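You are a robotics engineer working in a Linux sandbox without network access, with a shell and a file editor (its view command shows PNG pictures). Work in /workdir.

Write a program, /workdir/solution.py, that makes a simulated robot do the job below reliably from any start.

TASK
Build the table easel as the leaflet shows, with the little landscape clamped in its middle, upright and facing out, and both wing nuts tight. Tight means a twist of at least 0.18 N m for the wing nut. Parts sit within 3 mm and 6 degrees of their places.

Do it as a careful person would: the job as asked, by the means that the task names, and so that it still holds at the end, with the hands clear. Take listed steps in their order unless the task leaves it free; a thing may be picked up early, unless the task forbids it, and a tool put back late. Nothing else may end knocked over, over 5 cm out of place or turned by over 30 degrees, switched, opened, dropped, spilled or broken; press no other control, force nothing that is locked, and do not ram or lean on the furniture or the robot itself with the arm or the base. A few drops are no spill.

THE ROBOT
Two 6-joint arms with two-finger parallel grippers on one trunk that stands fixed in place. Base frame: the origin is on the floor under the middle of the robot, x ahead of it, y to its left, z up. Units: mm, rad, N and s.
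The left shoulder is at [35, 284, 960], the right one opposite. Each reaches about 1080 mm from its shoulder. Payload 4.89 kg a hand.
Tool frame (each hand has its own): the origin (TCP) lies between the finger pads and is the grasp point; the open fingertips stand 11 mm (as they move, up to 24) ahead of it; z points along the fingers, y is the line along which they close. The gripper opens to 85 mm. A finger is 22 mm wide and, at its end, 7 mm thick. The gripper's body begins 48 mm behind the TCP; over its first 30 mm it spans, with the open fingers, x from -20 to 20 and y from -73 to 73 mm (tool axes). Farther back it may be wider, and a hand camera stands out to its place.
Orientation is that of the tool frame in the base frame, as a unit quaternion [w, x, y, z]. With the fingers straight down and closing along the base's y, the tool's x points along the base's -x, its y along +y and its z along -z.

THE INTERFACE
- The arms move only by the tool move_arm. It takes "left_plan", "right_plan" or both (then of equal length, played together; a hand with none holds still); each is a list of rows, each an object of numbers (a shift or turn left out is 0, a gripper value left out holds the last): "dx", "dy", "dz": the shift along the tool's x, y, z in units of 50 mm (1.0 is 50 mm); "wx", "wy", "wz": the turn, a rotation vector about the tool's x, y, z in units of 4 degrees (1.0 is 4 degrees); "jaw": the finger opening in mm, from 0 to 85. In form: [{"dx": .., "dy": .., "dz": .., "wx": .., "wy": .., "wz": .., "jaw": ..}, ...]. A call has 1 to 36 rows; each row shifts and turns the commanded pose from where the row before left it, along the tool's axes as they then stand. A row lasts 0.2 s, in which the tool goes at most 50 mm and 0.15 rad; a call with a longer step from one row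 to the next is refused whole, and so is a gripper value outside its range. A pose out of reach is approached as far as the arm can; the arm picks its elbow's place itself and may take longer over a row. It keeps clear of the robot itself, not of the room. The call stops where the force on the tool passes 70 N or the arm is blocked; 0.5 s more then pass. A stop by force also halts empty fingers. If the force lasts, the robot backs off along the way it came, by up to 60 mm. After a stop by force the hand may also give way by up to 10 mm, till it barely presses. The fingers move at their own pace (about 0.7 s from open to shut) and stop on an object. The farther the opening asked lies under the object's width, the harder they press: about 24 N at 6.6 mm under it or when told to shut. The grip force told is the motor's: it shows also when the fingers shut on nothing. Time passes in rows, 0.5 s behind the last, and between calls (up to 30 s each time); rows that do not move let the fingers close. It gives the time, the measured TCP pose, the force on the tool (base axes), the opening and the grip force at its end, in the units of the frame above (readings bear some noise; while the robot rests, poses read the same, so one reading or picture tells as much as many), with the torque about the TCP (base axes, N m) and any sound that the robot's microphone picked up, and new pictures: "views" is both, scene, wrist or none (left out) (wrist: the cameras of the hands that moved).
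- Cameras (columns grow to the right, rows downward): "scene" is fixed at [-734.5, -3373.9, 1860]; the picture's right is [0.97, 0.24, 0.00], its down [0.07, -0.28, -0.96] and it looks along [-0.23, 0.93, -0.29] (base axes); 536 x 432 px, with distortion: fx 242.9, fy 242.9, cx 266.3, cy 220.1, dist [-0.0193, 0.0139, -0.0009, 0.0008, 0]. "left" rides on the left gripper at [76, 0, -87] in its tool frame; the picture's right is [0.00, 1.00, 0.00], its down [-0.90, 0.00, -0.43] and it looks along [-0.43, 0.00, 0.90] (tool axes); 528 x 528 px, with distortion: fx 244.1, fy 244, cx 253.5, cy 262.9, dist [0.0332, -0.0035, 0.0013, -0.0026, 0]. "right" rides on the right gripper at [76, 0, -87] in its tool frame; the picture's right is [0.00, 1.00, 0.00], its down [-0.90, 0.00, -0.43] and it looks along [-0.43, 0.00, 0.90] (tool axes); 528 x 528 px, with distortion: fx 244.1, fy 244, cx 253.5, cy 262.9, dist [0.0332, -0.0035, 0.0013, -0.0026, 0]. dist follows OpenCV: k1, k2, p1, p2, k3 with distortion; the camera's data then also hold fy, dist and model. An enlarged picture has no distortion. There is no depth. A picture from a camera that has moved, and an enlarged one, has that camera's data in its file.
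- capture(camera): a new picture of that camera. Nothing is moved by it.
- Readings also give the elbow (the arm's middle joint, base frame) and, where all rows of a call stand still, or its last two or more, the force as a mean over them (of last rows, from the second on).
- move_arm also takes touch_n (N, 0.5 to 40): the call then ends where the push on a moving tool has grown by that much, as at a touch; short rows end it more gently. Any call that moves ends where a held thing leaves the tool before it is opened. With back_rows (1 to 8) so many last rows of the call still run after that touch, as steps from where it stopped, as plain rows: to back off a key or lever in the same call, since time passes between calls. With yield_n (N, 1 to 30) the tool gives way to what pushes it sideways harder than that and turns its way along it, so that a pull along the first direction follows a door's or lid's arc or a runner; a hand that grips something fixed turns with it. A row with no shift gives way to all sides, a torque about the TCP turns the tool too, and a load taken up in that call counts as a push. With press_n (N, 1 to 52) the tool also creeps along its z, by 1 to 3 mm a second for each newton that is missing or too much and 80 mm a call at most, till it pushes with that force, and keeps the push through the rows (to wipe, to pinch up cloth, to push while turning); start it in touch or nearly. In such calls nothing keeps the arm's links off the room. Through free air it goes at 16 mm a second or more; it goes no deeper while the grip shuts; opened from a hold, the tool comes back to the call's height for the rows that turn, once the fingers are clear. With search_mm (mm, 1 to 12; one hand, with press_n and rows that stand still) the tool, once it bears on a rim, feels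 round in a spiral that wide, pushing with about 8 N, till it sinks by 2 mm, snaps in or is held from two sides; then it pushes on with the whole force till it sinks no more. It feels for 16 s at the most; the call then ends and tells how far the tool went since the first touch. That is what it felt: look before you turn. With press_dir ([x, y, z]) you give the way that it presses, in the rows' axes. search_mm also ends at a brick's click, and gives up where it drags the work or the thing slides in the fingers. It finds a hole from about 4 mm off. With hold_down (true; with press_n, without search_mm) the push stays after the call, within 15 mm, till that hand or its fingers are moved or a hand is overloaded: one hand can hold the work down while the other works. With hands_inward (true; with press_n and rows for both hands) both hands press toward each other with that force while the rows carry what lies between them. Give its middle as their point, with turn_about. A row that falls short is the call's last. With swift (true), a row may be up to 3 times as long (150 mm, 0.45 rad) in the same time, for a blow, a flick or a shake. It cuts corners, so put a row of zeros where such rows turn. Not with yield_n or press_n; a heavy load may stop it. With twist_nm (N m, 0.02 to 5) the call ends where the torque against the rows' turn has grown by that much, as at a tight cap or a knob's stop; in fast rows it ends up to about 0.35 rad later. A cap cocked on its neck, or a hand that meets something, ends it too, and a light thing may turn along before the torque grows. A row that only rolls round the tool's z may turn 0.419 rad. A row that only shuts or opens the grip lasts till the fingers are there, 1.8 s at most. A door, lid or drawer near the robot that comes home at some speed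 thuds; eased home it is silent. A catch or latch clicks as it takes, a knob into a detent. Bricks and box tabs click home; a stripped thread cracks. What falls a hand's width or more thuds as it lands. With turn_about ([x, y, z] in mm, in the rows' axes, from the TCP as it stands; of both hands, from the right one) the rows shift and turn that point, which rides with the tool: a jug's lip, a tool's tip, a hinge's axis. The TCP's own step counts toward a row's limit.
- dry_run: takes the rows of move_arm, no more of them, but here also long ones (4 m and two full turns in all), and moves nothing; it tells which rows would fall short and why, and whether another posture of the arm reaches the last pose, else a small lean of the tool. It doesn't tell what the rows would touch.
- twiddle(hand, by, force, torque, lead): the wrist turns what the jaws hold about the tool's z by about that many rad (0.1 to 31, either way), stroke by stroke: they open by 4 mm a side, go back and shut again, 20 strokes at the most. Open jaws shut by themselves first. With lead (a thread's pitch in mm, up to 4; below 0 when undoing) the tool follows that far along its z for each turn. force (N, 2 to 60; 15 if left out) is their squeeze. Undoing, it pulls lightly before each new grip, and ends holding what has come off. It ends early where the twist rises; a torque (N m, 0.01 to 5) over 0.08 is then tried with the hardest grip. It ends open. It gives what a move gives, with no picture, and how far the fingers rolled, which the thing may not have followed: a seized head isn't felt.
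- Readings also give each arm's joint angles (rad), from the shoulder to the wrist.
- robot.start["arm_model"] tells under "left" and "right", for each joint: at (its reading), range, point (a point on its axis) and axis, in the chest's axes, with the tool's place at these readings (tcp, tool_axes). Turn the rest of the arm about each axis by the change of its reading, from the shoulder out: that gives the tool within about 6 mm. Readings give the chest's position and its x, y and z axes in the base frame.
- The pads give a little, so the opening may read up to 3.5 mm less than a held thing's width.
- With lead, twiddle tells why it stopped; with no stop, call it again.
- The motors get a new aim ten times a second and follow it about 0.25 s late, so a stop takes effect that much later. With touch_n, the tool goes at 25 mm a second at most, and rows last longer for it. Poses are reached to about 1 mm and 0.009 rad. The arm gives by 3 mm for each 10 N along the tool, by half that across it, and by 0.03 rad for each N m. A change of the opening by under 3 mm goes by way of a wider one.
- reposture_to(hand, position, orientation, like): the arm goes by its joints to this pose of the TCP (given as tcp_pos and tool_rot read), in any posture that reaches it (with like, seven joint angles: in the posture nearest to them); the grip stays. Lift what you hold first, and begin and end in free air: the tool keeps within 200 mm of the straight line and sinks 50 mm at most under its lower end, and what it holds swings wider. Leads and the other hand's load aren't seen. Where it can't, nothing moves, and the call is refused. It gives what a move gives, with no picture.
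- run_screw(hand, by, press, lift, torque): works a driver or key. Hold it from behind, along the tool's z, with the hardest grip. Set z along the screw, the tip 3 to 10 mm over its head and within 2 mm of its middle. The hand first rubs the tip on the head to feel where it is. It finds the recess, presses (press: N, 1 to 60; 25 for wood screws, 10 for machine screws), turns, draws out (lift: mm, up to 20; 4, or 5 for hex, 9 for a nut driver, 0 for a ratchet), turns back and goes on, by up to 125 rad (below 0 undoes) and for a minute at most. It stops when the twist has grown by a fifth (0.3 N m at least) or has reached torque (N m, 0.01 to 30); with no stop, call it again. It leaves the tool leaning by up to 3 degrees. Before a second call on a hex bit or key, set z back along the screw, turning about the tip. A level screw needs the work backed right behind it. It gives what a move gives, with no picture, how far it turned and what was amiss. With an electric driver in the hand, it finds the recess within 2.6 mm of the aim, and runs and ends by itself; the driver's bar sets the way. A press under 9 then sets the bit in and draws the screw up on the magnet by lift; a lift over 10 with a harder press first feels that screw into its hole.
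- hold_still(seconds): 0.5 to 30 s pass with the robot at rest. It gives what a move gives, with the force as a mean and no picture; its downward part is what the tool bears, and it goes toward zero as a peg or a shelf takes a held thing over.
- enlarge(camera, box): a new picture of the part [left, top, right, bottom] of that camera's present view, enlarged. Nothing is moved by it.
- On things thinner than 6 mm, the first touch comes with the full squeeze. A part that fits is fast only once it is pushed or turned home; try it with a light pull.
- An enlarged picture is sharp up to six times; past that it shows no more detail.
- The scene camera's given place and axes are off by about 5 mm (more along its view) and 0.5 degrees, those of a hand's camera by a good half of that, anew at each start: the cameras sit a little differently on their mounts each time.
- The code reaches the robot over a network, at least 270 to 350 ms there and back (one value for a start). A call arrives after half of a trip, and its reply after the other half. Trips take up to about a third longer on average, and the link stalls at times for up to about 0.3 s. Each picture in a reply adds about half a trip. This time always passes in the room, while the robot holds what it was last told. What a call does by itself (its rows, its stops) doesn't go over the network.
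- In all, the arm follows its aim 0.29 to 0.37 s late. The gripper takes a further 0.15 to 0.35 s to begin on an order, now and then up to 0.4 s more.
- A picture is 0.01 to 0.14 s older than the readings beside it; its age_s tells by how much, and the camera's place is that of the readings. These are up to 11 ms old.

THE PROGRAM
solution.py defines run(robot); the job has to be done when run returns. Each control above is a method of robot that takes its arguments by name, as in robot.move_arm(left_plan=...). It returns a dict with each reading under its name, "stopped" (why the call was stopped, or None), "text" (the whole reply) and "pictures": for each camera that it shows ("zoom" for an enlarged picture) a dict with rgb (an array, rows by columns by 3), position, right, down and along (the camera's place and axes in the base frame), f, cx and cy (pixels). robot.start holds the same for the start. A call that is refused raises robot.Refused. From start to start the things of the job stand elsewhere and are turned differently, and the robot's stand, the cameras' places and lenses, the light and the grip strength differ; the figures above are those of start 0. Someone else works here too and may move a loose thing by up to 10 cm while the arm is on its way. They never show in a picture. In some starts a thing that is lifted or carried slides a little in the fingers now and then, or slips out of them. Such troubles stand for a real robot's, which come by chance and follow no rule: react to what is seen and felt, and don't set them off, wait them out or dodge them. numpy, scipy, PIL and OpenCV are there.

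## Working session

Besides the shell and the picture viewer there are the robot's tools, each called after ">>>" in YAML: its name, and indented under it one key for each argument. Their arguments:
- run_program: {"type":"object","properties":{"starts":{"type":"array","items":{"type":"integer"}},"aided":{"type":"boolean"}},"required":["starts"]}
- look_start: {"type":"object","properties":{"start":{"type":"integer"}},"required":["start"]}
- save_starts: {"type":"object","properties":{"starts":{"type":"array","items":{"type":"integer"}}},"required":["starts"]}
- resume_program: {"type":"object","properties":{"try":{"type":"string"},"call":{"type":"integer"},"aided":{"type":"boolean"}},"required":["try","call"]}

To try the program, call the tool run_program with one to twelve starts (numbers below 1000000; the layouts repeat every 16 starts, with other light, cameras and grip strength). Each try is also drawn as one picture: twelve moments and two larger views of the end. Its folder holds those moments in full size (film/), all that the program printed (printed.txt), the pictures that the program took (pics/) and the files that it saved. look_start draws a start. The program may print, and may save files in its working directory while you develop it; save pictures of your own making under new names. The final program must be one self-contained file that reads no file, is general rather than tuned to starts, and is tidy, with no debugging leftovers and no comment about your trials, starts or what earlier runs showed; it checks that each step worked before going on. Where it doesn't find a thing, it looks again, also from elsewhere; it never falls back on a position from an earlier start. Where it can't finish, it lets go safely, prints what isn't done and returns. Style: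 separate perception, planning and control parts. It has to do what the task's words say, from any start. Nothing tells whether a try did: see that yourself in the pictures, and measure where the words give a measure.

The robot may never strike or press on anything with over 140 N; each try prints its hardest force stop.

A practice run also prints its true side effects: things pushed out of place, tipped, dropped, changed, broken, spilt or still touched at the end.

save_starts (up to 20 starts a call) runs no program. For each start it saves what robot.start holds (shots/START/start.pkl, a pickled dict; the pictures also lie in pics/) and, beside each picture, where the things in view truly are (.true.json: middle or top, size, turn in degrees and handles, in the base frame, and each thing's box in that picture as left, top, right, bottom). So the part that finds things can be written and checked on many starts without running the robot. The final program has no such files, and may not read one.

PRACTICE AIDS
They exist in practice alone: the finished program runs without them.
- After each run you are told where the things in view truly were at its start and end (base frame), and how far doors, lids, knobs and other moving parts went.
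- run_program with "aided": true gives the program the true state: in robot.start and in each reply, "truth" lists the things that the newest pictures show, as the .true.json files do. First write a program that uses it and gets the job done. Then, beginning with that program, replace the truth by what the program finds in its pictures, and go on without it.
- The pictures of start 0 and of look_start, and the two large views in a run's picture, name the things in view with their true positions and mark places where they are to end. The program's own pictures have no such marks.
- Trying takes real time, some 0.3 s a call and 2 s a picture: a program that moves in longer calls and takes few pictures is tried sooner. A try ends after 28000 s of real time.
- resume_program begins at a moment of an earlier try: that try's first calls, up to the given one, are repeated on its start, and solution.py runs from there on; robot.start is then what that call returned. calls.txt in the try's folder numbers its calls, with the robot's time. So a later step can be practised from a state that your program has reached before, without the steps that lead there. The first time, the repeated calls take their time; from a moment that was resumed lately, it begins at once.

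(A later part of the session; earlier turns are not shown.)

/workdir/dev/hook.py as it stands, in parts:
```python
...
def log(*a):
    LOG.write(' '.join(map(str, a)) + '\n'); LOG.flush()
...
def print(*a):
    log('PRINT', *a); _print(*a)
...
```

>>> run_program:
  starts: [281,282,283,284,285,286,287,290,291,292,296,299]
  aided: true

```text
start 281: the program ran to its end; ended at 809 s after 304 calls; force stops 0; side effects: none; picture: runs/066_start281/film.png
truly, at the start (base frame, mm): easel base middle [682.0, 34.0, 741.0], turned 31.0 degrees; easel upright middle [520.0, 90.0, 727.0], turned -42.0 degrees; easel upright middle [493.0, 146.0, 727.0], turned -44.0 degrees; dark easel ledge middle [545.0, -105.0, 735.0], turned -42.0 degrees; little landscape middle [934.0, -92.0, 791.0], turned -40.0 degrees; pale easel clamp middle [860.0, -176.0, 732.0], turned 126.0 degrees; head rail middle [780.0, -218.0, 727.0], turned -47.0 degrees; wing nut middle [719.0, -320.0, 729.0], turned -54.0 degrees; wing nut middle [652.0, -208.0, 729.0], turned 111.0 degrees; brass thumb nut middle [829.0, -349.0, 735.0], turned -45.0 degrees; brass thumb nut middle [866.0, -387.0, 735.0], turned -45.0 degrees; leaflet middle [874.0, 175.0, 853.0], turned -45.0 degrees; fittings board middle [885.0, -406.0, 728.0], turned -45.0 degrees; fibre washer middle [903.0, -424.0, 739.0], turned -45.0 degrees; orange oil study middle [965.0, -348.0, 776.0], turned -45.0 degrees; green oil study middle [990.0, -322.0, 776.0], turned -45.0 degrees
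truly, at the end (base frame, mm): easel base middle [683.0, 31.0, 741.0], turned 30.0 degrees; easel upright middle [730.0, 59.0, 859.0], turned 30.0 degrees; easel upright middle [636.0, 4.0, 859.0], turned 30.0 degrees; dark easel ledge middle [679.0, 38.0, 797.0], turned -150.0 degrees; little landscape middle [672.0, 48.0, 863.0], turned -150.0 degrees; pale easel clamp middle [677.0, 41.0, 933.0], turned -150.0 degrees; head rail middle [683.0, 32.0, 978.0], turned 30.0 degrees; wing nut middle [636.0, 4.0, 994.0], turned -25.0 degrees
the upright slipped out of the fingers
something lies where the canvas was to be put
something lies where the canvas was to be put
the rail slipped out of the fingers
The easel is built.
calls 304 cpu 56 real 650

start 282: the program ran to its end; ended at 771 s after 286 calls; force stops 0; side effects: none; picture: runs/066_start282/film.png
truly, at the start (base frame, mm): easel base middle [691.0, 38.0, 741.0], turned -36.0 degrees; easel upright middle [544.0, 121.0, 727.0], turned -46.0 degrees; easel upright middle [544.0, 223.0, 727.0], turned -41.0 degrees; dark easel ledge middle [555.0, -95.0, 735.0], turned 140.0 degrees; little landscape middle [930.0, -62.0, 791.0], turned -38.0 degrees; pale easel clamp middle [812.0, -142.0, 732.0], turned -45.0 degrees; head rail middle [777.0, -249.0, 727.0], turned -65.0 degrees; wing nut middle [835.0, -64.0, 729.0], turned -88.0 degrees; wing nut middle [656.0, -246.0, 729.0], turned 67.0 degrees; leaflet middle [904.0, 210.0, 853.0], turned -42.0 degrees; brass thumb nut middle [829.0, -349.0, 735.0], turned -45.0 degrees; brass thumb nut middle [866.0, -386.0, 735.0], turned -45.0 degrees; fittings board middle [885.0, -406.0, 728.0], turned -45.0 degrees; fibre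 washer middle [903.0, -423.0, 739.0], turned -45.0 degrees
truly, at the end (base frame, mm): easel base middle [691.0, 39.0, 741.0], turned -36.0 degrees; easel upright middle [735.0, 6.0, 859.0], turned -37.0 degrees; easel upright middle [647.0, 71.0, 859.0], turned -36.0 degrees; dark easel ledge middle [686.0, 32.0, 797.0], turned -37.0 degrees; little landscape middle [679.0, 22.0, 863.0], turned -37.0 degrees; pale easel clamp middle [685.0, 30.0, 933.0], turned -37.0 degrees; head rail middle [691.0, 39.0, 978.0], turned 144.0 degrees; wing nut middle [735.0, 6.0, 994.0], turned -35.0 degrees
The easel is built.
calls 286 cpu 49 real 645

start 283: the program ran to its end; ended at 836 s after 307 calls; force stops 0; side effects: none; picture: runs/066_start283/film.png
truly, at the start (base frame, mm): easel base middle [449.0, -446.0, 741.0], turned -88.0 degrees; easel upright middle [401.0, -296.0, 727.0], turned -89.0 degrees; easel upright middle [460.0, -232.0, 727.0], turned -89.0 degrees; dark easel ledge middle [245.0, -440.0, 735.0], turned -88.0 degrees; little landscape middle [596.0, -621.0, 791.0], turned -80.0 degrees; pale easel clamp middle [458.0, -716.0, 732.0], turned -76.0 degrees; head rail middle [317.0, -714.0, 727.0], turned -104.0 degrees; wing nut middle [319.0, -595.0, 729.0], turned 161.0 degrees; wing nut middle [231.0, -733.0, 729.0], turned 144.0 degrees; fibre washer middle [289.0, -938.0, 739.0], turned -90.0 degrees; brass thumb nut middle [289.0, -886.0, 735.0], turned -90.0 degrees; fibre washer middle [289.0, -988.0, 739.0], turned -90.0 degrees; orange oil study middle [386.0, -928.0, 776.0], turned -90.0 degrees; brass thumb nut middle [289.0, -833.0, 735.0], turned -90.0 degrees; fittings board middle [289.0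, -913.0, 728.0], turned -90.0 degrees; green oil study middle [422.0, -928.0, 776.0], turned -90.0 degrees
truly, at the end (base frame, mm): easel base middle [452.0, -447.0, 741.0], turned -88.0 degrees; easel upright middle [453.0, -502.0, 859.0], turned 92.0 degrees; easel upright middle [450.0, -393.0, 859.0], turned -88.0 degrees; dark easel ledge middle [443.0, -448.0, 797.0], turned -88.0 degrees; little landscape middle [432.0, -448.0, 863.0], turned -88.0 degrees; pale easel clamp middle [441.0, -447.0, 933.0], turned -88.0 degrees; head rail middle [452.0, -447.0, 978.0], turned 92.0 degrees; wing nut middle [453.0, -501.0, 994.0], turned -83.0 degrees; wing nut middle [450.0, -393.0, 994.0], turned -88.0 degrees
the canvas slipped out of the fingers
The easel is built.
calls 307 cpu 55 real 666

start 284: the program ran to its end; ended at 860 s after 313 calls; force stops 0; side effects: none; picture: runs/066_start284/film.png
truly, at the start (base frame, mm): easel base middle [687.0, 57.0, 741.0], turned -41.0 degrees; easel upright middle [544.0, 123.0, 727.0], turned -44.0 degrees; easel upright middle [553.0, 218.0, 727.0], turned -46.0 degrees; dark easel ledge middle [589.0, -88.0, 735.0], turned -40.0 degrees; little landscape middle [955.0, -35.0, 791.0], turned -48.0 degrees; pale easel clamp middle [867.0, -150.0, 732.0], turned -48.0 degrees; head rail middle [762.0, -221.0, 727.0], turned -42.0 degrees; wing nut middle [734.0, -307.0, 729.0], turned -133.0 degrees; wing nut middle [845.0, -39.0, 729.0], turned -38.0 degrees; leaflet middle [914.0, 223.0, 853.0], turned -47.0 degrees; brass thumb nut middle [829.0, -349.0, 735.0], turned -45.0 degrees
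truly, at the end (base frame, mm): easel base middle [684.0, 59.0, 741.0], turned -42.0 degrees; easel upright middle [643.0, 96.0, 859.0], turned 138.0 degrees; easel upright middle [724.0, 22.0, 859.0], turned 137.0 degrees; dark easel ledge middle [678.0, 53.0, 797.0], turned -42.0 degrees; little landscape middle [669.0, 45.0, 863.0], turned -42.0 degrees; pale easel clamp middle [677.0, 52.0, 933.0], turned -42.0 degrees; head rail middle [685.0, 59.0, 978.0], turned 138.0 degrees; wing nut middle [644.0, 96.0, 994.0], turned -42.0 degrees; wing nut middle [724.0, 23.0, 994.0], turned 143.0 degrees
The easel is built.
calls 313 cpu 64 real 676

start 285: the program ran to its end; ended at 907 s after 320 calls; force stops 0; side effects: none; picture: runs/066_start285/film.png
truly, at the start (base frame, mm): easel base middle [707.0, 46.0, 741.0], turned 32.0 degrees; easel upright middle [560.0, 125.0, 727.0], turned -43.0 degrees; easel upright middle [445.0, 139.0, 727.0], turned -46.0 degrees; dark easel ledge middle [582.0, -123.0, 735.0], turned -41.0 degrees; little landscape middle [942.0, -66.0, 791.0], turned -33.0 degrees; pale easel clamp middle [825.0, -163.0, 732.0], turned -46.0 degrees; head rail middle [745.0, -244.0, 727.0], turned -49.0 degrees; wing nut middle [704.0, -284.0, 729.0], turned -158.0 degrees; wing nut middle [750.0, -368.0, 729.0], turned -27.0 degrees; leaflet middle [875.0, 243.0, 853.0], turned -40.0 degrees
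truly, at the end (base frame, mm): easel base middle [708.0, 46.0, 741.0], turned 32.0 degrees; easel upright middle [662.0, 18.0, 859.0], turned 32.0 degrees; easel upright middle [755.0, 75.0, 859.0], turned 32.0 degrees; dark easel ledge middle [704.0, 53.0, 797.0], turned -148.0 degrees; little landscape middle [698.0, 63.0, 863.0], turned -148.0 degrees; pale easel clamp middle [703.0, 55.0, 933.0], turned -148.0 degrees; head rail middle [709.0, 46.0, 978.0], turned 32.0 degrees; wing nut middle [754.0, 75.0, 994.0], turned 95.0 degrees; wing nut middle [662.0, 18.0, 994.0], turned 147.0 degrees
The easel is built.
calls 320 cpu 94 real 671

start 286: the program ran to its end; ended at 776 s after 289 calls; force stops 0; side effects: none; picture: runs/066_start286/film.png
truly, at the start (base frame, mm): easel base middle [425.0, -508.0, 741.0], turned 104.0 degrees; easel upright middle [370.0, -347.0, 727.0], turned -90.0 degrees; easel upright middle [315.0, -295.0, 727.0], turned -91.0 degrees; dark easel ledge middle [262.0, -606.0, 735.0], turned -90.0 degrees; little landscape middle [484.0, -735.0, 791.0], turned -90.0 degrees; pale easel clamp middle [365.0, -787.0, 732.0], turned -116.0 degrees; head rail middle [548.0, -734.0, 727.0], turned 98.0 degrees; wing nut middle [188.0, -663.0, 729.0], turned 102.0 degrees; wing nut middle [183.0, -767.0, 729.0], turned -65.0 degrees; orange oil study middle [336.0, -978.0, 776.0], turned -90.0 degrees; brass thumb nut middle [239.0, -936.0, 735.0], turned -90.0 degrees; brass thumb nut middle [239.0, -883.0, 735.0], turned -90.0 degrees; fibre washer middle [239.0, -988.0, 739.0], turned -90.0 degrees; fittings board middle [239.0, -963.0, 728.0], turned -90.0 degrees; green oil study middle [372.0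, -978.0, 776.0], turned -90.0 degrees; fibre washer middle [239.0, -1038.0, 739.0], turned -90.0 degrees
truly, at the end (base frame, mm): easel base middle [425.0, -510.0, 741.0], turned 103.0 degrees; easel upright middle [438.0, -563.0, 859.0], turned 103.0 degrees; easel upright middle [413.0, -456.0, 859.0], turned 103.0 degrees; dark easel ledge middle [417.0, -511.0, 797.0], turned -77.0 degrees; little landscape middle [406.0, -514.0, 863.0], turned -77.0 degrees; pale easel clamp middle [415.0, -512.0, 933.0], turned -77.0 degrees; head rail middle [425.0, -509.0, 978.0], turned -76.0 degrees; wing nut middle [438.0, -562.0, 994.0], turned -99.0 degrees; wing nut middle [412.0, -456.0, 994.0], turned 100.0 degrees
The easel is built.
calls 289 cpu 44 real 622

start 287: the program ran to its end; ended at 778 s after 290 calls; force stops 0; side effects: none; picture: runs/066_start287/film.png
truly, at the start (base frame, mm): easel base middle [476.0, -500.0, 741.0], turned -90.0 degrees; easel upright middle [415.0, -353.0, 727.0], turned -88.0 degrees; easel upright middle [402.0, -277.0, 727.0], turned -87.0 degrees; dark easel ledge middle [283.0, -529.0, 735.0], turned -69.0 degrees; little landscape middle [568.0, -762.0, 791.0], turned -81.0 degrees; pale easel clamp middle [457.0, -715.0, 732.0], turned -116.0 degrees; head rail middle [237.0, -752.0, 727.0], turned 79.0 degrees; wing nut middle [335.0, -742.0, 729.0], turned -59.0 degrees; wing nut middle [426.0, -839.0, 729.0], turned -103.0 degrees; brass thumb nut middle [289.0, -936.0, 735.0], turned -90.0 degrees; brass thumb nut middle [289.0, -883.0, 735.0], turned -90.0 degrees; fibre washer middle [289.0, -988.0, 739.0], turned -90.0 degrees; orange oil study middle [386.0, -978.0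, 776.0], turned -90.0 degrees; fittings board middle [289.0, -963.0, 728.0], turned -90.0 degrees; fibre washer middle [289.0, -1038.0, 739.0], turned -90.0 degrees; green oil study middle [422.0, -978.0, 776.0], turned -90.0 degrees
truly, at the end (base frame, mm): easel base middle [479.0, -502.0, 741.0], turned -90.0 degrees; easel upright middle [479.0, -557.0, 859.0], turned 90.0 degrees; easel upright middle [479.0, -447.0, 859.0], turned 90.0 degrees; dark easel ledge middle [471.0, -502.0, 797.0], turned -90.0 degrees; little landscape middle [459.0, -502.0, 863.0], turned -90.0 degrees; pale easel clamp middle [468.0, -502.0, 933.0], turned -90.0 degrees; head rail middle [478.0, -502.0, 978.0], turned -90.0 degrees; wing nut middle [478.0, -448.0, 994.0], turned 90.0 degrees; wing nut middle [478.0, -556.0, 994.0], turned 98.0 degrees
The easel is built.
calls 290 cpu 44 real 627

start 290: the program ran to its end; ended at 1149 s after 387 calls; force stops 0; side effects: none; picture: runs/066_start290/film.png
truly, at the start (base frame, mm): easel base middle [497.0, -467.0, 741.0], turned -89.0 degrees; easel upright middle [374.0, -327.0, 727.0], turned -89.0 degrees; easel upright middle [409.0, -229.0, 727.0], turned -85.0 degrees; dark easel ledge middle [338.0, -489.0, 735.0], turned -96.0 degrees; little landscape middle [541.0, -680.0, 791.0], turned -86.0 degrees; pale easel clamp middle [424.0, -675.0, 732.0], turned -90.0 degrees; head rail middle [304.0, -670.0, 727.0], turned 158.0 degrees; wing nut middle [294.0, -754.0, 729.0], turned 170.0 degrees; wing nut middle [471.0, -790.0, 729.0], turned -48.0 degrees; fibre washer middle [289.0, -938.0, 739.0], turned -90.0 degrees; brass thumb nut middle [289.0, -886.0, 735.0], turned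 -90.0 degrees; fibre washer middle [289.0, -988.0, 739.0], turned -90.0 degrees; orange oil study middle [386.0, -928.0, 776.0], turned -90.0 degrees; brass thumb nut middle [289.0, -833.0, 735.0], turned -90.0 degrees; fittings board middle [289.0, -913.0, 728.0], turned -90.0 degrees; green oil study middle [422.0, -928.0, 776.0], turned -90.0 degrees
truly, at the end (base frame, mm): easel base middle [498.0, -466.0, 741.0], turned -88.0 degrees; easel upright middle [500.0, -521.0, 859.0], turned 92.0 degrees; easel upright middle [495.0, -411.0, 859.0], turned -87.0 degrees; dark easel ledge middle [489.0, -466.0, 797.0], turned -88.0 degrees; little landscape middle [477.0, -467.0, 863.0], turned -88.0 degrees; pale easel clamp middle [487.0, -467.0, 933.0], turned -88.0 degrees; head rail middle [497.0, -465.0, 978.0], turned -87.0 degrees; wing nut middle [495.0, -411.0, 995.0], turned 2.0 degrees; wing nut middle [471.0, -790.0, 729.0], turned -48.0 degrees
the nut is not on its stud
the nut is lost
the nut is lost
the nut is lost
the nut is lost
the nut is lost
the nut could not be mounted
Not done: 2 x nut not mounted
calls 387 cpu 217 real 917

start 291: the program ran to its end; ended at 667 s after 245 calls; force stops 0; side effects: none; picture: runs/066_start291/film.png
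truly, at the start (base frame, mm): easel base middle [541.0, -512.0, 741.0], turned 94.0 degrees; easel upright middle [406.0, -341.0, 727.0], turned -90.0 degrees; easel upright middle [364.0, -264.0, 727.0], turned -87.0 degrees; dark easel ledge middle [341.0, -492.0, 735.0], turned -100.0 degrees; little landscape middle [547.0, -777.0, 791.0], turned -72.0 degrees; pale easel clamp middle [437.0, -741.0, 732.0], turned -93.0 degrees; head rail middle [311.0, -695.0, 727.0], turned 86.0 degrees; wing nut middle [248.0, -798.0, 729.0], turned 80.0 degrees; wing nut middle [371.0, -705.0, 729.0], turned 122.0 degrees; brass thumb nut middle [289.0, -936.0, 735.0], turned -90.0 degrees; brass thumb nut middle [289.0, -883.0, 735.0], turned -90.0 degrees; fibre washer middle [289.0, -988.0, 739.0], turned -90.0 degrees; orange oil study middle [386.0, -978.0, 776.0], turned -90.0 degrees; fittings board middle [289.0, -963.0, 728.0], turned -90.0 degrees; fibre washer middle [289.0, -1038.0, 739.0], turned -90.0 degrees; green oil study middle [422.0, -978.0, 776.0], turned -90.0 degrees
truly, at the end (base frame, mm): easel base middle [539.0, -516.0, 741.0], turned 94.0 degrees; easel upright middle [535.0, -461.0, 859.0], turned -86.0 degrees; easel upright middle [542.0, -571.0, 859.0], turned 94.0 degrees; dark easel ledge middle [530.0, -517.0, 797.0], turned -86.0 degrees; little landscape middle [519.0, -517.0, 863.0], turned -86.0 degrees; pale easel clamp middle [528.0, -517.0, 933.0], turned -86.0 degrees; head rail middle [537.0, -516.0, 978.0], turned -86.0 degrees; wing nut middle [541.0, -571.0, 1000.0], turned 3.0 degrees; wing nut middle [534.0, -461.0, 994.0], turned -90.0 degrees
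row 2 steps farther than a row can; nothing moved
Not done: 1 x nut not mounted
calls 244 cpu 42 real 558

start 292: the program ran to its end; ended at 822 s after 299 calls; force stops 0; side effects: none; picture: runs/066_start292/film.png
truly, at the start (base frame, mm): easel base middle [745.0, 93.0, 741.0], turned -142.0 degrees; easel upright middle [511.0, 83.0, 727.0], turned -46.0 degrees; easel upright middle [499.0, 175.0, 727.0], turned -43.0 degrees; dark easel ledge middle [643.0, -38.0, 735.0], turned -44.0 degrees; little landscape middle [899.0, -91.0, 791.0], turned -32.0 degrees; pale easel clamp middle [845.0, -157.0, 732.0], turned -51.0 degrees; head rail middle [761.0, -217.0, 727.0], turned -47.0 degrees; wing nut middle [912.0, -10.0, 729.0], turned 118.0 degrees; wing nut middle [685.0, -292.0, 729.0], turned 22.0 degrees; leaflet middle [868.0, 288.0, 853.0], turned -45.0 degrees; brass thumb nut middle [829.0, -349.0, 735.0], turned -45.0 degrees; brass thumb nut middle [866.0, -387.0, 735.0], turned -45.0 degrees; fittings board middle [885.0, -406.0, 728.0], turned -45.0 degrees; fibre washer middle [903.0, -424.0, 739.0], turned -45.0 degrees; canvas holder middle [899.0, -91.0, 730.0], turned -32.0 degrees; orange oil study middle [965.0, -348.0, 776.0], turned -45.0 degrees
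truly, at the end (base frame, mm): easel base middle [742.0, 89.0, 741.0], turned -143.0 degrees; easel upright middle [697.0, 57.0, 859.0], turned -143.0 degrees; easel upright middle [785.0, 122.0, 859.0], turned -143.0 degrees; dark easel ledge middle [736.0, 96.0, 797.0], turned -143.0 degrees; little landscape middle [729.0, 105.0, 862.0], turned -144.0 degrees; pale easel clamp middle [735.0, 98.0, 933.0], turned -144.0 degrees; head rail middle [741.0, 90.0, 978.0], turned 37.0 degrees; wing nut middle [784.0, 122.0, 994.0], turned -78.0 degrees; wing nut middle [697.0, 58.0, 994.0], turned -119.0 degrees
The easel is built.
calls 299 cpu 48 real 667

start 296: the program ran to its end; ended at 717 s after 261 calls; force stops 0; side effects: none; picture: runs/066_start296/film.png
truly, at the start (base frame, mm): easel base middle [524.0, -506.0, 741.0], turned -91.0 degrees; easel upright middle [448.0, -367.0, 727.0], turned -90.0 degrees; easel upright middle [481.0, -297.0, 727.0], turned -99.0 degrees; dark easel ledge middle [325.0, -508.0, 735.0], turned 108.0 degrees; little landscape middle [578.0, -719.0, 791.0], turned -89.0 degrees; pale easel clamp middle [474.0, -724.0, 732.0], turned 87.0 degrees; head rail middle [376.0, -763.0, 727.0], turned -99.0 degrees; wing nut middle [316.0, -820.0, 729.0], turned 18.0 degrees; wing nut middle [302.0, -720.0, 729.0], turned 124.0 degrees; brass thumb nut middle [339.0, -936.0, 735.0], turned -90.0 degrees; brass thumb nut middle [339.0, -883.0, 735.0], turned -90.0 degrees; fibre washer middle [339.0, -988.0, 739.0], turned -90.0 degrees; fittings board middle [339.0, -963.0, 728.0], turned -90.0 degrees; fibre washer middle [339.0, -1038.0, 739.0], turned -90.0 degrees; orange oil study middle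 [436.0, -978.0, 776.0], turned -90.0 degrees; green oil study middle [472.0, -978.0, 776.0], turned -90.0 degrees
truly, at the end (base frame, mm): easel base middle [507.0, -504.0, 741.0], turned -114.0 degrees; easel upright middle [528.0, -454.0, 860.0], turned -114.0 degrees; easel upright middle [484.0, -554.0, 860.0], turned -114.0 degrees; dark easel ledge middle [499.0, -501.0, 797.0], turned -114.0 degrees; little landscape middle [489.0, -495.0, 862.0], turned -114.0 degrees; pale easel clamp middle [496.0, -500.0, 932.0], turned -114.0 degrees; head rail middle [505.0, -504.0, 978.0], turned 66.0 degrees; wing nut middle [527.0, -454.0, 994.0], turned 8.0 degrees; wing nut middle [484.0, -553.0, 994.0], turned -115.0 degrees
The easel is built.
calls 261 cpu 43 real 618

start 299: the program ran to its end; ended at 796 s after 290 calls; force stops 0; side effects: none; picture: runs/066_start299/film.png
truly, at the start (base frame, mm): easel base middle [449.0, -446.0, 741.0], turned -88.0 degrees; easel upright middle [401.0, -296.0, 727.0], turned -89.0 degrees; easel upright middle [460.0, -232.0, 727.0], turned -89.0 degrees; dark easel ledge middle [245.0, -440.0, 735.0], turned -88.0 degrees; little landscape middle [596.0, -621.0, 791.0], turned -80.0 degrees; pale easel clamp middle [458.0, -715.0, 732.0], turned -76.0 degrees; head rail middle [317.0, -714.0, 727.0], turned -104.0 degrees; wing nut middle [319.0, -595.0, 729.0], turned 161.0 degrees; wing nut middle [231.0, -733.0, 729.0], turned 144.0 degrees; canvas holder middle [596.0, -621.0, 730.0], turned -80.0 degrees
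truly, at the end (base frame, mm): easel base middle [448.0, -445.0, 741.0], turned -89.0 degrees; easel upright middle [449.0, -499.0, 859.0], turned 92.0 degrees; easel upright middle [446.0, -390.0, 859.0], turned -88.0 degrees; dark easel ledge middle [440.0, -445.0, 797.0], turned -89.0 degrees; little landscape middle [428.0, -444.0, 863.0], turned -89.0 degrees; pale easel clamp middle [437.0, -445.0, 933.0], turned -89.0 degrees; head rail middle [447.0, -445.0, 978.0], turned 91.0 degrees; wing nut middle [446.0, -391.0, 994.0], turned -77.0 degrees; wing nut middle [449.0, -499.0, 994.0], turned -92.0 degrees
The easel is built.
calls 290 cpu 48 real 633
```

```bash
cd /workdir; cat > st.sh <<'EOF'
#!/bin/bash
for d in /workdir/runs/$1*; do python3 - $d <<'PY'
import sys,re,collections
kind=None; c=collections.OrderedDict(); tw=[]; off=[]
for l in open(sys.argv[1]+'/log.txt'):
    if l.startswith('> mount'): kind=l.split()[-1]
    if l.startswith('> sight'): c[kind]=c.get(kind,0)+1
    m=re.search(r'TWIST (\d\S+) height (\S+)',l)
    if m and float(m[1])>0.2: tw.append(m[1])
    m=re.search(r'OFF (\w+) (.*)',l)
    if m and (m[2]=='None' or max(abs(float(x)) for x in m[2].strip('[]').split())>(3.6 if m[1]=='rail' else 2.2)): off.append(m[0])
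print(sys.argv[1][-12:],'sights',*c.values(),'twist',*tw,*off)
PY
done
EOF
chmod +x st.sh; ./st.sh 066
```

```text
066_start281 sights 2 1 1 1 1 2 twist 0.35 0.38
066_start282 sights 2 1 1 1 1 2 twist 0.34 0.38
066_start283 sights 2 1 1 1 1 2 twist 0.35 0.31
066_start284 sights 2 1 1 1 1 2 twist 0.34 0.33
066_start285 sights 2 1 1 1 1 2 twist 0.41 0.36
066_start286 sights 2 2 1 1 1 2 twist 0.39 0.34
066_start287 sights 2 1 1 1 1 2 twist 0.33 0.34 OFF canvas [-3.2 -0.5  1.1]
066_start290 sights 2 1 1 1 1 1 twist
066_start291 sights 2 1 1 2 1 2 twist 0.38
066_start292 sights 2 2 1 1 1 2 twist 0.41 0.38
066_start296 sights 2 1 1 1 1 2 twist 0.35 0.29
066_start299 sights 2 1 1 1 1 2 twist 0.36 0.34
```

```bash
cd /workdir && cat src/i_nuts.py && ./lg.sh 066_start290 | tail -60
```

```text
# ======================================================================================
# Control, part 3: turning a wing nut onto its stud.
# ======================================================================================

class Wrench:
    """A hand that points straight down over a stud and turns the nut on it by the hub."""

    OPEN = 54.0        # mm, for the fingers to pass round the wings
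    CLEAR = 4.0        # mm from the fingertips down to the nut's foot
    CAUGHT = 5.5       # mm from the nut's foot down to the rail, once the thread has caught
    PRESS = 3.0        # mm by which the hand bears down, so that the easel does not turn along
    RUNNING, TIGHT, ENOUGH = 0.12, 0.24, 0.36    # N m, with room over the 0.18 asked for the noise of the readings

    def __init__(self, hand, seat):
        self.hand, self.seat = hand, seat
        self.axis = seat @ hand.hold.pose    # the tool's pose at the start of its roll, were the nut down
        self.angle, self.height = 0.0, self.CAUGHT

    def roll(self, angle, height, step, jaw=None, **options):
        """Roll to an angle, clockwise from above, and to a height over the axis. Returns whether it got there."""
        hand, centre = self.hand, raised(self.axis, height)
        offset = pose_twist(inv(centre @ turn("z", self.angle)) @ hand.aim)
        poses = [centre @ turn("z", self.angle + (angle - self.angle) * k) @ twist_pose(offset * (1 - k))
                 for k in np.linspace(0, 1, max(1, math.ceil(abs(angle - self.angle) / step)) + 1)]
        done = hand.follow(poses if jaw else poses[1:], jaw, **options)
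        midway = (self.angle + angle) / 2
        self.angle = angle if done else midway + (heading(inv(self.axis) @ hand.aim) - midway + 180) % 360 - 180
        return done

    def tap(self):
        """Come down on the stud. Returns the tool's height at the touch."""
        self.hand.line(raised(self.axis, ENTRY["nut"] + 4))
        self.hand.feel(raised(self.axis, ENTRY["nut"] - 6), 2.0, 1.0)
        return self.hand.tool[2, 3]

    def seek(self, tip):
        """Tap around in a spiral. Returns whether the nut came down lower than it does on the stud's tip."""
        centre = self.axis
        for k in range(1, 13):
            self.hand.line(raised(self.hand.aim, 3.0))
            self.axis = centre @ shift(*apply(turn("z", 137.5 * k), (0.8 * math.sqrt(k), 0, 0)))
            if tip - 3.3 < self.tap() < tip - 0.8:
                return True
        return False

    def catch(self):
        """Start the nut on its thread, feeling around for the stud if need be. Returns whether it has caught."""
        slack = self.hand.rest(1.0)[2]
        tip = self.tap()
        return self.start(slack) or self.seek(tip) and self.start(slack)

    def start(self, slack):
        """Turn the nut on the stud. Returns whether it then holds against a light pull."""
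        hand = self.hand
        self.roll(STROKE, hand.tool[2, 3] - self.axis[2, 3] - 2.0, 15.0)
        self.roll(STROKE, hand.tool[2, 3] - self.axis[2, 3] + 3.0, 15.0)
        if slack - hand.rest(1.0)[2] > 2.0:
            self.roll(STROKE, self.CAUGHT, 15.0)
            return True
        self.roll(STROKE, ENTRY["nut"] + 5, 20.0)
        self.roll(0, ENTRY["nut"] + 5, 20.0)
        return False

    def make_room(self):
        """Near the end of the wrist's roll, go back by half a turn and grip anew."""
        if self.angle > STROKE - 40:
            self.roll(self.angle - 180, self.height, 22.5, self.OPEN)
            if not HUB - 3.5 < self.hand.grip(0.0) < HUB + 8:
                raise Trouble("the nut is not on its stud")

    def run_down(self):
        """Turn on to the end of the roll, slowly near the rail. Returns whether the twist rose on the way."""
        self.make_room()
        start, near = self.angle, self.height < 1.2
        done = self.roll(STROKE, max(self.height - THREAD_PITCH / 2, 0), 8.0 if near else 20.0, twist_nm=0.2)
        self.height = max(self.height - THREAD_PITCH * (self.angle - start) / 360, 0)
        return not done

    def draw_tight(self):
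        """Turn on in small steps while the twist grows. Returns the twist at the end."""
        twists = [0.0]
        for _ in range(8):
            self.make_room()
            self.roll(self.angle + 5, self.height - self.PRESS, 2.5)
            twists.append(self.hand.torque[2])
            if twists[-1] < self.RUNNING or len(twists) > 2 and twists[-1] > self.ENOUGH:
                break
        return np.mean(twists[-2:])

    def tighten(self):
        """Run a nut that has caught down its stud, and draw it tight."""
        self.axis[:3, 3] = self.seat[:3, 3] + (self.CLEAR + fingertip_reach(HUB)) * UP
        if not any(self.run_down() and self.draw_tight() > self.TIGHT for _ in range(26)):
            raise Trouble("the nut does not get tight")
 #334 t948 R 13} tcp [486.2 -304.4 1031.9] F [0.3 0.5 0.3] T [-1. 0. 1.] gap 54.2 
 #336 t954 R 23} tcp [424.2 -244. 1031.9] F [0.7 -0.1 -0.6] T [3. 4. -2.] gap 54.2 
 #338 t958 R 13} tcp [252.1 -153.4 1031.9] F [-0.3 0.5 -0.6] T [-2. 1. 4.] gap 54.2 
 #340 t961 R 8} tcp [257.9 -296.8 1113.9] F [0.7 0.2 -0.5] T [4. 1. 0.] gap 54.2 
< suspects cpu 24 [(0.53, array([266.3, -879.5, 727.3]), 90), (0.44, array([300.6, -835.1, 725.9]), 79), (0.34, array([605.8, -1012.4, 727.3]), 90)]
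 #342 t989 R 14} tcp [404.2 -652. 1048. ] F [0.1 0.9 -0.3] T [-1. 1. 0.] gap 54.2 
 EXTRA {5.03 times; it has an f, cx and cy of its own: }
 #344 t992 R 9} tcp [344.1 -837.7 951.4] F [0. -0.7 -0.4] T [2. -1. -2.] gap 54.2 
 EXTRA {4.99 times; it has an f, cx and cy of its own: }
< suspects cpu 4 [(0.22, array([301.4, -891.3, 727.3]), 90), (0.31, array([296.6, -841.7, 725.3]), 76)]
 #346 t998 R 4} tcp [364.7 -784.8 951.8] F [0.3 0. 0.2] T [2. -1. 3.] gap 54.2 
 EXTRA {5.03 times; it has an f, cx and cy of its own: }
 #348 t1005 R 28} tcp [308. -833.5 978.5] F [0. -0.7 0. ] T [2. 3. -1.] gap 54.2 
 EXTRA {5.01 times; it has an f, cx and cy of its own: }
< suspects cpu 2 [(0.3, array([284.1, -821.2, 727.3]), 90)]
 #350 t1011 R 9} tcp [380.8 -876.4 1049.9] F [-0.3 0.2 1. ] T [0. 2. -6.] gap 54.2 
 EXTRA {5.03 times; it has an f, cx and cy of its own: }
 #352 t1014 R 8} tcp [539.5 -889.7 920.6] F [0.5 0.3 0.6] T [-1. -3. 1.] gap 54.2 
 EXTRA {5.03 times; it has an f, cx and cy of its own: }
< suspects cpu 5 [(0.28, array([573.4, -1016.3, 732.3]), 126), (0.12, array([632.1, -1049.5, 732.3]), 126), (0.11, array([622.3, -974.2, 732.3]), 126)]
PRINT the nut is lost
> relocate nut
 #354 t1026 R 28} tcp [501.8 -604. 915.2] F [-0.2 0.2 0.3] T [-2. -2. 3.] gap 54.2 
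 #356 t1034 R 36} tcp [567.6 -514.6 1046.3] F [0. -0.2 0.5] T [-1. 3. 2.] gap 54.2 
 #357 t1039 R 19} tcp [580.6 -462.6 943.3] F [0. 0.3 0. ] T [-3. 2. 0.] gap 54.2 
< suspects cpu 0 []
 #359 t1042 R 8} tcp [656.8 -427.6 1031.7] F [-0.1 -0.6 -0.6] T [-1. -2. -1.] gap 54.2 
 #361 t1046 R 12} tcp [373. -272. 1112.3] F [-0.8 0.4 -0.2] T [3. -4. -3.] gap 54.2 
 #363 t1053 R 28} tcp [327.6 -244. 1060.3] F [-0.4 0.7 -0.1] T [2. -1. 0.] gap 54.2 
 #365 t1057 R 13} tcp [442.6 -387.9 1146.9] F [0.7 -0.2 0.2] T [-3. -2. 0.] gap 54.2 
 #367 t1064 R 23} tcp [416.7 -565.8 1058.5] F [0. 0. -1.] T [-2. 1. 2.] gap 54.2 
 #369 t1070 R 27} tcp [243.4 -681.7 1148.5] F [-0.1 0. 0.5] T [2. 0. -1.] gap 54.2 
 #371 t1076 R 18} tcp [529. -908. 1113.1] F [-0.3 0.2 -1.1] T [-2. -4. 0.] gap 54.2 
 #373 t1082 R 23} tcp [507.9 -238.1 1061.7] F [-0.1 -0.1 0.8] T [2. 0. 2.] gap 54.2 
< suspects cpu 25 [(0.5, array([299.3, -846.4, 727.3]), 90), (0.46, array([287.9, -893.2, 719.9]), 0), (0.36, array([565.1, -1004. , 727.3]), 90)]
 #375 t1112 R 22} tcp [291.1 -849.1 1064.7] F [0.5 1. -0.8] T [3. -1. 0.] gap 54.2 
 EXTRA {5.01 times; it has an f, cx and cy of its own: }
 #377 t1116 R 9} tcp [171.7 -917.7 922.6] F [-0.6 -0.7 0.1] T [-1. -2. -2.] gap 54.2 
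 EXTRA {4.99 times; it has an f, cx and cy of its own: }
< suspects cpu 3 [(0.32, array([292.6, -810.9, 731.1]), 111), (0.27, array([296.2, -894.6, 726.5]), 81)]
 #379 t1121 R 4} tcp [169.3 -964.8 923.5] F [0.3 0.7 -0.9] T [0. -2. 2.] gap 54.2 
 EXTRA {4.99 times; it has an f, cx and cy of its own: }
 #381 t1125 R 13} tcp [291.8 -880. 977.9] F [0.3 0. -0.8] T [-1. 0. 2.] gap 54.2 
 EXTRA {5.01 times; it has an f, cx and cy of its own: }
< suspects cpu 2 [(0.33, array([275.4, -890.1, 727.7]), 97)]
 #383 t1133 R 23} tcp [396.7 -904.9 985.4] F [-0.1 -0.4 0.1] T [2. 4. 2.] gap 54.2 
 EXTRA {4.99 times; it has an f, cx and cy of its own: }
 #385 t1138 R 13} tcp [569.8 -919.9 951.8] F [1.3 0.1 0.4] T [0. 4. 1.] gap 54.2 
 EXTRA {4.99 times; it has an f, cx and cy of its own: }
< suspects cpu 5 [(0.13, array([520.4, -968. , 736.2]), 142), (0.12, array([562.4, -1025.8, 727.3]), 90), (0.1, array([561.9, -978.1, 727.3]), 90)]
PRINT the nut is lost
PRINT the nut could not be mounted
> put_away
> put_away
> let_go
> park
 #387 t1148 R 23} tcp [347.7 -427.2 1397.7] F [0.7 -0.5 0.2] T [2. 0. -1.] gap 54.2 
PRINT Not done: 2 x nut not mounted
STATE 387
PRINT calls 387 cpu 217 real 917
```

```bash
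cd /workdir && cat src/j_job.py
```

```text
# ======================================================================================
# Control, part 4: the steps of the job.
# ======================================================================================

ORDER = ("upright", "ledge", "canvas", "clamp", "rail", "nut")
BEARS_ON = {"upright": (), "ledge": ("upright",), "canvas": ("ledge",), "clamp": ("upright", "canvas"),
            "rail": ("upright", "clamp"), "nut": ("rail",)}
NUDGES = ((0, 0), (0, 0), (0, -1), (1, 0), (0, 1), (-1, 0))    # mm along the seat's x and y, try after try
SEATED = 2.8    # mm over its seat at which a part counts as down
STAYS = {"upright": 18.0, "ledge": math.inf, "clamp": math.inf}    # and up to which it stays in if it is let go


class Builder:
    """Takes the parts up and mounts them, in the leaflet's order."""

    ROUNDS = 14      # carries allowed for one part
    SETBACKS = 5     # and how many of them may go wrong

    def __init__(self, robot):
        self.rig = Rig(robot)
        self.scene = self.rig.scene
        self.looker = Looker(self.rig)
        self.chooser = Chooser(self.scene, self.rig.planners)
        self.faults = []

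    def carrier(self):
        """The planner of the hand that holds a part, or None."""
        return next((planner for planner in self.rig.planners if planner.hand.load), None)

    def approach(self, thing, carry):
        """Bring the open hand to stand before the thing. Returns whether it still lies as was planned for."""
        planner, grip = carry.planner, carry.grip
        self.rig.go(planner, thing.pose @ grip.tip @ grip.pose @ shift(z=-STANDOFF), grip.opening)
        return (self.looker.check_loose(planner, thing)
                and self.chooser.pick_cost(planner, thing, thing.pose, grip) < math.inf)

    def grasp(self, thing, hand, grip):
        """Close the hand on the thing before which it stands."""
        tool, before, rise = thing.pose @ grip.tip @ grip.pose, hand.aim, dip(thing, grip)
        hand.line(between(before, tool, 9.0, 180)[1])
        reached = hand.feel(tool, 5.0, 4.0) < 4.0
        if reached:
            hand.grip(0.0)
            if rise > 1.0:
                hand.line(raised(hand.aim, rise), 6.0)
        least = HUB / 2 if thing.kind == "nut" and not grip.mounts else grip.width - 4.5
        if not reached or not least < hand.opening < grip.width + 2.0:
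            hand.grip(grip.opening)
            hand.line(before, 8.0)
            raise Trouble(f"the fingers missed the {thing.kind}")
        along = (inv(hand.tool) @ raised(thing.pose @ grip.tip, rise) - inv(grip.pose))[:3, 3]
        hand.load, hand.hold = thing, grip._replace(pose=grip.pose @ shift(-along[0], 0, -along[2]), width=hand.opening)
        thing.pose = thing.seat = None
        self.scene.holder_empty |= thing is self.scene.canvas

    def release(self, planner):
        """Open the hand and take it off its part."""
        hand, thing = planner.hand, planner.hand.load
        thing.pose, hand.load = hand.tool @ hand.held, None
        hand.grip(hand.hold.opening)
        hand.line(self.chooser.retreat(planner, thing, hand.aim, hand.hold.opening)[1], 8.0)

    def hoist(self, canvas, pair):
        """Stand the flat canvas up between both hands, by this pair of nips."""
        rig, lead = self.rig, self.rig.surveyor()
        for planner, nip in sorted(zip(rig.planners, pair), key=lambda share: share[0] is not lead):
            planner.hand.grip(0.0)
            go = rig.go if planner is lead else rig.follow_route
            go(planner, hoist_moves(canvas, nip)[0][0])
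        if not self.looker.check_loose(lead, canvas):
            return
        coming, pressing, leaving = zip(*(hoist_moves(canvas, nip) for nip in pair))
        for hand, (over, beside) in zip(rig.hands, coming):
            hand.line(over, 8.0)
            if hand.feel(beside, 4.0, 4.0) > 3.0:
                raise Trouble("the fingers do not get down beside the canvas")
        stands = rig.in_step(pressing, hands_inward=True, press_n=3.0)
        rig.in_step(leaving)
        if not stands:
            self.looker.relocate(lead, canvas, canvas.middle)
            raise Trouble("the canvas slipped from between the hands")
        self.scene.put(canvas, pair[0].goal)
        self.looker.check_facing(lead)
        self.looker.check_loose(lead, canvas)

    def fetch(self, kind):
        """Take up the next part of a kind. Returns what to do with it, or None if things lie otherwise by now."""
        for thing in self.scene.of_kind(kind):
            if thing.pose is None:
                self.looker.relocate(self.rig.surveyor(), thing, self.scene.base.middle)
                return None
        thing, carry = self.chooser.next_carry(kind)
        if carry is None:
            pair = self.chooser.hoist(thing)
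            if pair:
                return self.hoist(thing, pair)
            self.looker.relocate(self.rig.surveyor(), thing, thing.middle)
            raise Trouble(f"no hand can get at the {kind}")
        hand = carry.planner.hand
        if not hand.calibrated:
            self.looker.calibrate(carry.planner)
        if not self.approach(thing, carry):
            return None
        self.grasp(thing, hand, carry.grip)
        if kind == "canvas" and carry.seat is None:
            thing.rest = nearest_rest(kind, carry.goal)
        hand.line(raised(hand.aim, LIFT), 8.0)
        return carry

    def set_down(self, carry):
        """Put the held part on the table."""
        planner, hand = carry.planner, carry.planner.hand
        thing, hold = hand.load, hand.hold
        self.rig.go(planner, raised(carry.goal, LIFT) @ hold.pose)
        seen = self.looker.fit_load(hand, [hand.picture()]) > 0.5
        if not seen:
            hand.hold = hold
        if hand.feel(raised(carry.goal, 5) @ hand.hold.pose, 3.0, 5.0) > 2.5 and seen:
            self.scene.shunned.append(carry.goal[:3, 3])
            hand.line(raised(carry.goal, LIFT) @ hand.hold.pose, 8.0)
            raise Trouble(f"something lies where the {thing.kind} was to be put")
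        hand.feel(raised(carry.goal, -8) @ hand.hold.pose, 2.5, 1.0)
        self.release(planner)
        self.scene.put(thing, settled(thing.kind, carry.goal, self.scene.table))
        self.looker.check_loose(planner, thing)

    def sight(self, planner, seat):
        """Look at the held part and at where it is to go. Returns the pose that it should end in."""
        hand, kind = planner.hand, planner.hand.load.kind
        entry = raised(self.scene.base.pose @ seat, ENTRY[kind])
        views, corners = [hand.picture()], hand.load.shape.corners
        held, low = apply(hand.tool @ hand.held, corners), corners[:, 2] <= LEDGE_TOP
        in_view = views[0].shows(held) & (corners[:, 2] <= CANVAS_TOP)
        views.append(hand.close_up(np.vstack([held[low | in_view], apply(entry, corners[low])]), 25.0))
        if self.looker.fit_load(hand, views) < 0.4:
            raise Askew(f"the {kind} does not sit in the fingers as it should")
        if self.looker.fit_easel(hand, views, BEARS_ON[kind]) < 0.35:
            self.looker.relocate_easel()
            raise Trouble("the easel was not where it had been")
        goal = self.scene.seat_pose(kind, seat, views[0].eye)
        return self.looker.fit_stud(hand, goal, views[1:]) if kind == "nut" else goal

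    def enter(self, hand, tools):
        """Feel the held part through these tool poses, from the first on. Returns whether it went in."""
        if hand.load.kind not in ("upright", "canvas"):
            return hand.follow(through(tools, 1.1, 2.0)[1:], touch_n=3.0) and hand.force[2] < 3
        deeper = 4.0 - hand.feel(raised(tools[1], -4.0), 2.0, 0.7)
        tools = [hand.aim] + [raised(tool, -deeper) for tool in tools[2:]]
        return hand.follow(through(tools, 2.5, 2.0), touch_n=10.0) and hand.force[2] < 3

    def lower(self, hand, goal):
        """Take a part that has entered down to its seat. Returns how far over it the part bears on something."""
        for nudge in NUDGES:
            tool = goal @ shift(*nudge) @ hand.hold.pose
            if hand.tool[2, 3] > tool[2, 3] + 7:
                hand.feel(raised(tool, 4), 8.0, 3.0)
            if hand.tool[2, 3] < tool[2, 3] + 7:
                hand.feel(raised(tool, -5), 5.0, 1.0)
            height = hand.tool[2, 3] - tool[2, 3]
            if height < -SEATED and not hand.stopped:
                height = math.inf
            if height < SEATED:
                break
            if hand.load.kind != "upright":
                self.looker.fit_load(hand, [hand.picture()])
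            hand.line(raised(goal, (hand.tool @ hand.held)[2, 3] - goal[2, 3] + 3) @ hand.hold.pose, 3.0, 2.0)
        return height

    def withdraw(self, hand, goal):
        """Draw a part up off the easel. Returns False, with the part pushed back, if the easel clings to it."""
        tool = goal @ hand.hold.pose
        depth = ENTRY[hand.load.kind] + tool[2, 3] - hand.tool[2, 3]
        clear = raised(hand.aim, max(depth, 0) + HOVER[hand.load.kind])
        drawn = hand.line(clear, 5.0) if depth < 5 else hand.feel(clear, 4.0, 3.0) < 3
        if drawn and hand.rest()[2] > -3.0:
            return True
        hand.feel(raised(tool, -5), 12.0, 2.0)
        return False

    def insert(self, carry):
        """Bring the held part into its seat, or else back to where it is clear of the easel."""
        planner, hand, seat = carry.planner, carry.planner.hand, carry.seat
        kind = hand.load.kind
        stages = entry_stages(kind, seat)
        self.rig.go(planner, self.scene.base.pose @ seat @ stages[0] @ hand.hold.pose)
        for nudge in np.multiply(NUDGES, 2 if kind in SLIDERS else 1):
            goal = self.sight(planner, seat)
            tools = [goal @ shift(*nudge) @ stage @ hand.hold.pose for stage in stages]
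            if not self.chooser.has_room(planner, [tools[1], goal @ hand.hold.pose]):
                raise NoWay(f"the arm has no room to mount the {kind} as it is held")
            hand.line(tools[1], 10.0)
            if kind == "nut":
                wrench = Wrench(hand, goal @ shift(*nudge))
                if wrench.catch():
                    return self.fasten(hand, wrench, seat)
            elif (self.enter(hand, tools[1:]) and self.lower(hand, goal) < STAYS.get(kind, SEATED)
                  or not self.withdraw(hand, goal)):
                return self.leave(planner, goal, seat)
            hand.line(tools[0], 6.0, 3.0)
        raise Trouble(f"the {kind} does not go in")

    def leave(self, planner, goal, seat):
        """Let go of a part in its seat and see how it sits there; grip it again and put it right if need be."""
        hand, part, grip = planner.hand, planner.hand.load, planner.hand.hold
        for tries_left in (2, 1, 0):
            self.release(planner)
            part.pose, part.seat = goal, seat
            off = self.looker.fit_mounted(hand, part)
            if off is None:
                part.seat = None
                return self.looker.relocate(planner, part, goal[:3, 3])
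            if off[2] < 2.0 and (part.kind != "canvas" or abs(off[0]) < 1.5):
                return None
            if not tries_left:
                return self.faults.append(f"the {part.kind} does not sit quite in its place")
            goal = self.scene.seat_pose(part.kind, seat, goal[:3, 3])
            self.grasp(part, hand, grip)
            if part.kind == "canvas":
                hand.line(raised(hand.aim, 3.0))
                hand.line(raised(goal, max(off[2], 0) + 3.0) @ hand.hold.pose, 3.0)
            self.lower(hand, goal)

    def fasten(self, hand, wrench, seat):
        """Tighten a nut that has caught, and take the hand off it."""
        nut, hand.load = hand.load, None
        try:
            wrench.tighten()
        finally:
            hand.grip(wrench.OPEN)
            hand.line(raised(hand.aim, STANDOFF), 8.0)
        nut.pose, nut.seat = wrench.seat @ turn("z", -wrench.angle), seat
        if wrench.height > 3.0:
            self.faults.append("a nut has jammed above the rail")

    def recover(self, planner):
        """Find the part that has slipped out of a hand."""
        hand = planner.hand
        thing, hand.load = hand.load, None
        hand.grip(hand.hold.opening)
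        self.looker.relocate(planner, thing, (hand.tool @ hand.held)[:3, 3])

    def advance(self, kind, may_mount):
        """One carry of a part of this kind: into a seat, or to a better place on the table."""
        try:
            carry = self.chooser.onward(self.carrier(), may_mount) if self.carrier() else self.fetch(kind)
            if carry and carry.seat is None:
                self.set_down(carry)
            elif carry:
                self.insert(carry)
            if carry and kind == "canvas":
                self.looker.check_facing(carry.planner)
        except Slipped as trouble:
            print(trouble)
            self.recover(self.carrier())

    def mount(self, kind):
        """Bring one more part of a kind into a free seat."""
        open_seats, setbacks, may_mount = len(self.scene.open_seats(kind)), 0, True
        for _ in range(self.ROUNDS):
            try:
                self.advance(kind, may_mount)
            except Trouble as trouble:
                print(trouble)
                setbacks += 1
                may_mount = setbacks % 2 == 1 and not isinstance(trouble, Askew)
            if len(self.scene.open_seats(kind)) < open_seats:
                return
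            if setbacks > self.SETBACKS:
                break
        raise Trouble(f"the {kind} could not be mounted")

    def build(self):
        self.looker.survey()
        self.scene.face_out()
        for kind in ORDER:
            while self.scene.open_seats(kind):
                self.mount(kind)

    def put_away(self):
        """Take what is still held to a free place on the table."""
        if self.carrier():
            self.advance(self.carrier().hand.load.kind, False)

    def let_go(self):
        """Lower what is still held straight down, till it touches, and open the hand."""
        planner = self.carrier()
        if planner:
            hand = planner.hand
            hand.feel(raised(hand.aim, self.scene.table - hand.tool[2, 3]), 3.0, 5.0)
            self.release(planner)

    def park(self):
        for planner in self.rig.planners:
            self.rig.park(planner)


def run(robot):
    builder = Builder(robot)
    for step in builder.build, builder.put_away, builder.put_away, builder.let_go, builder.park:
        try:
            step()
        except (Trouble, robot.Refused) as trouble:
            print(trouble)
    missing = collections.Counter(kind for kind in ORDER for _ in builder.scene.open_seats(kind))
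    faults = builder.faults + [f"{count} x {kind} not mounted" for kind, count in missing.items()]
    print("Not done: " + "; ".join(faults) if faults else "The easel is built.")
```

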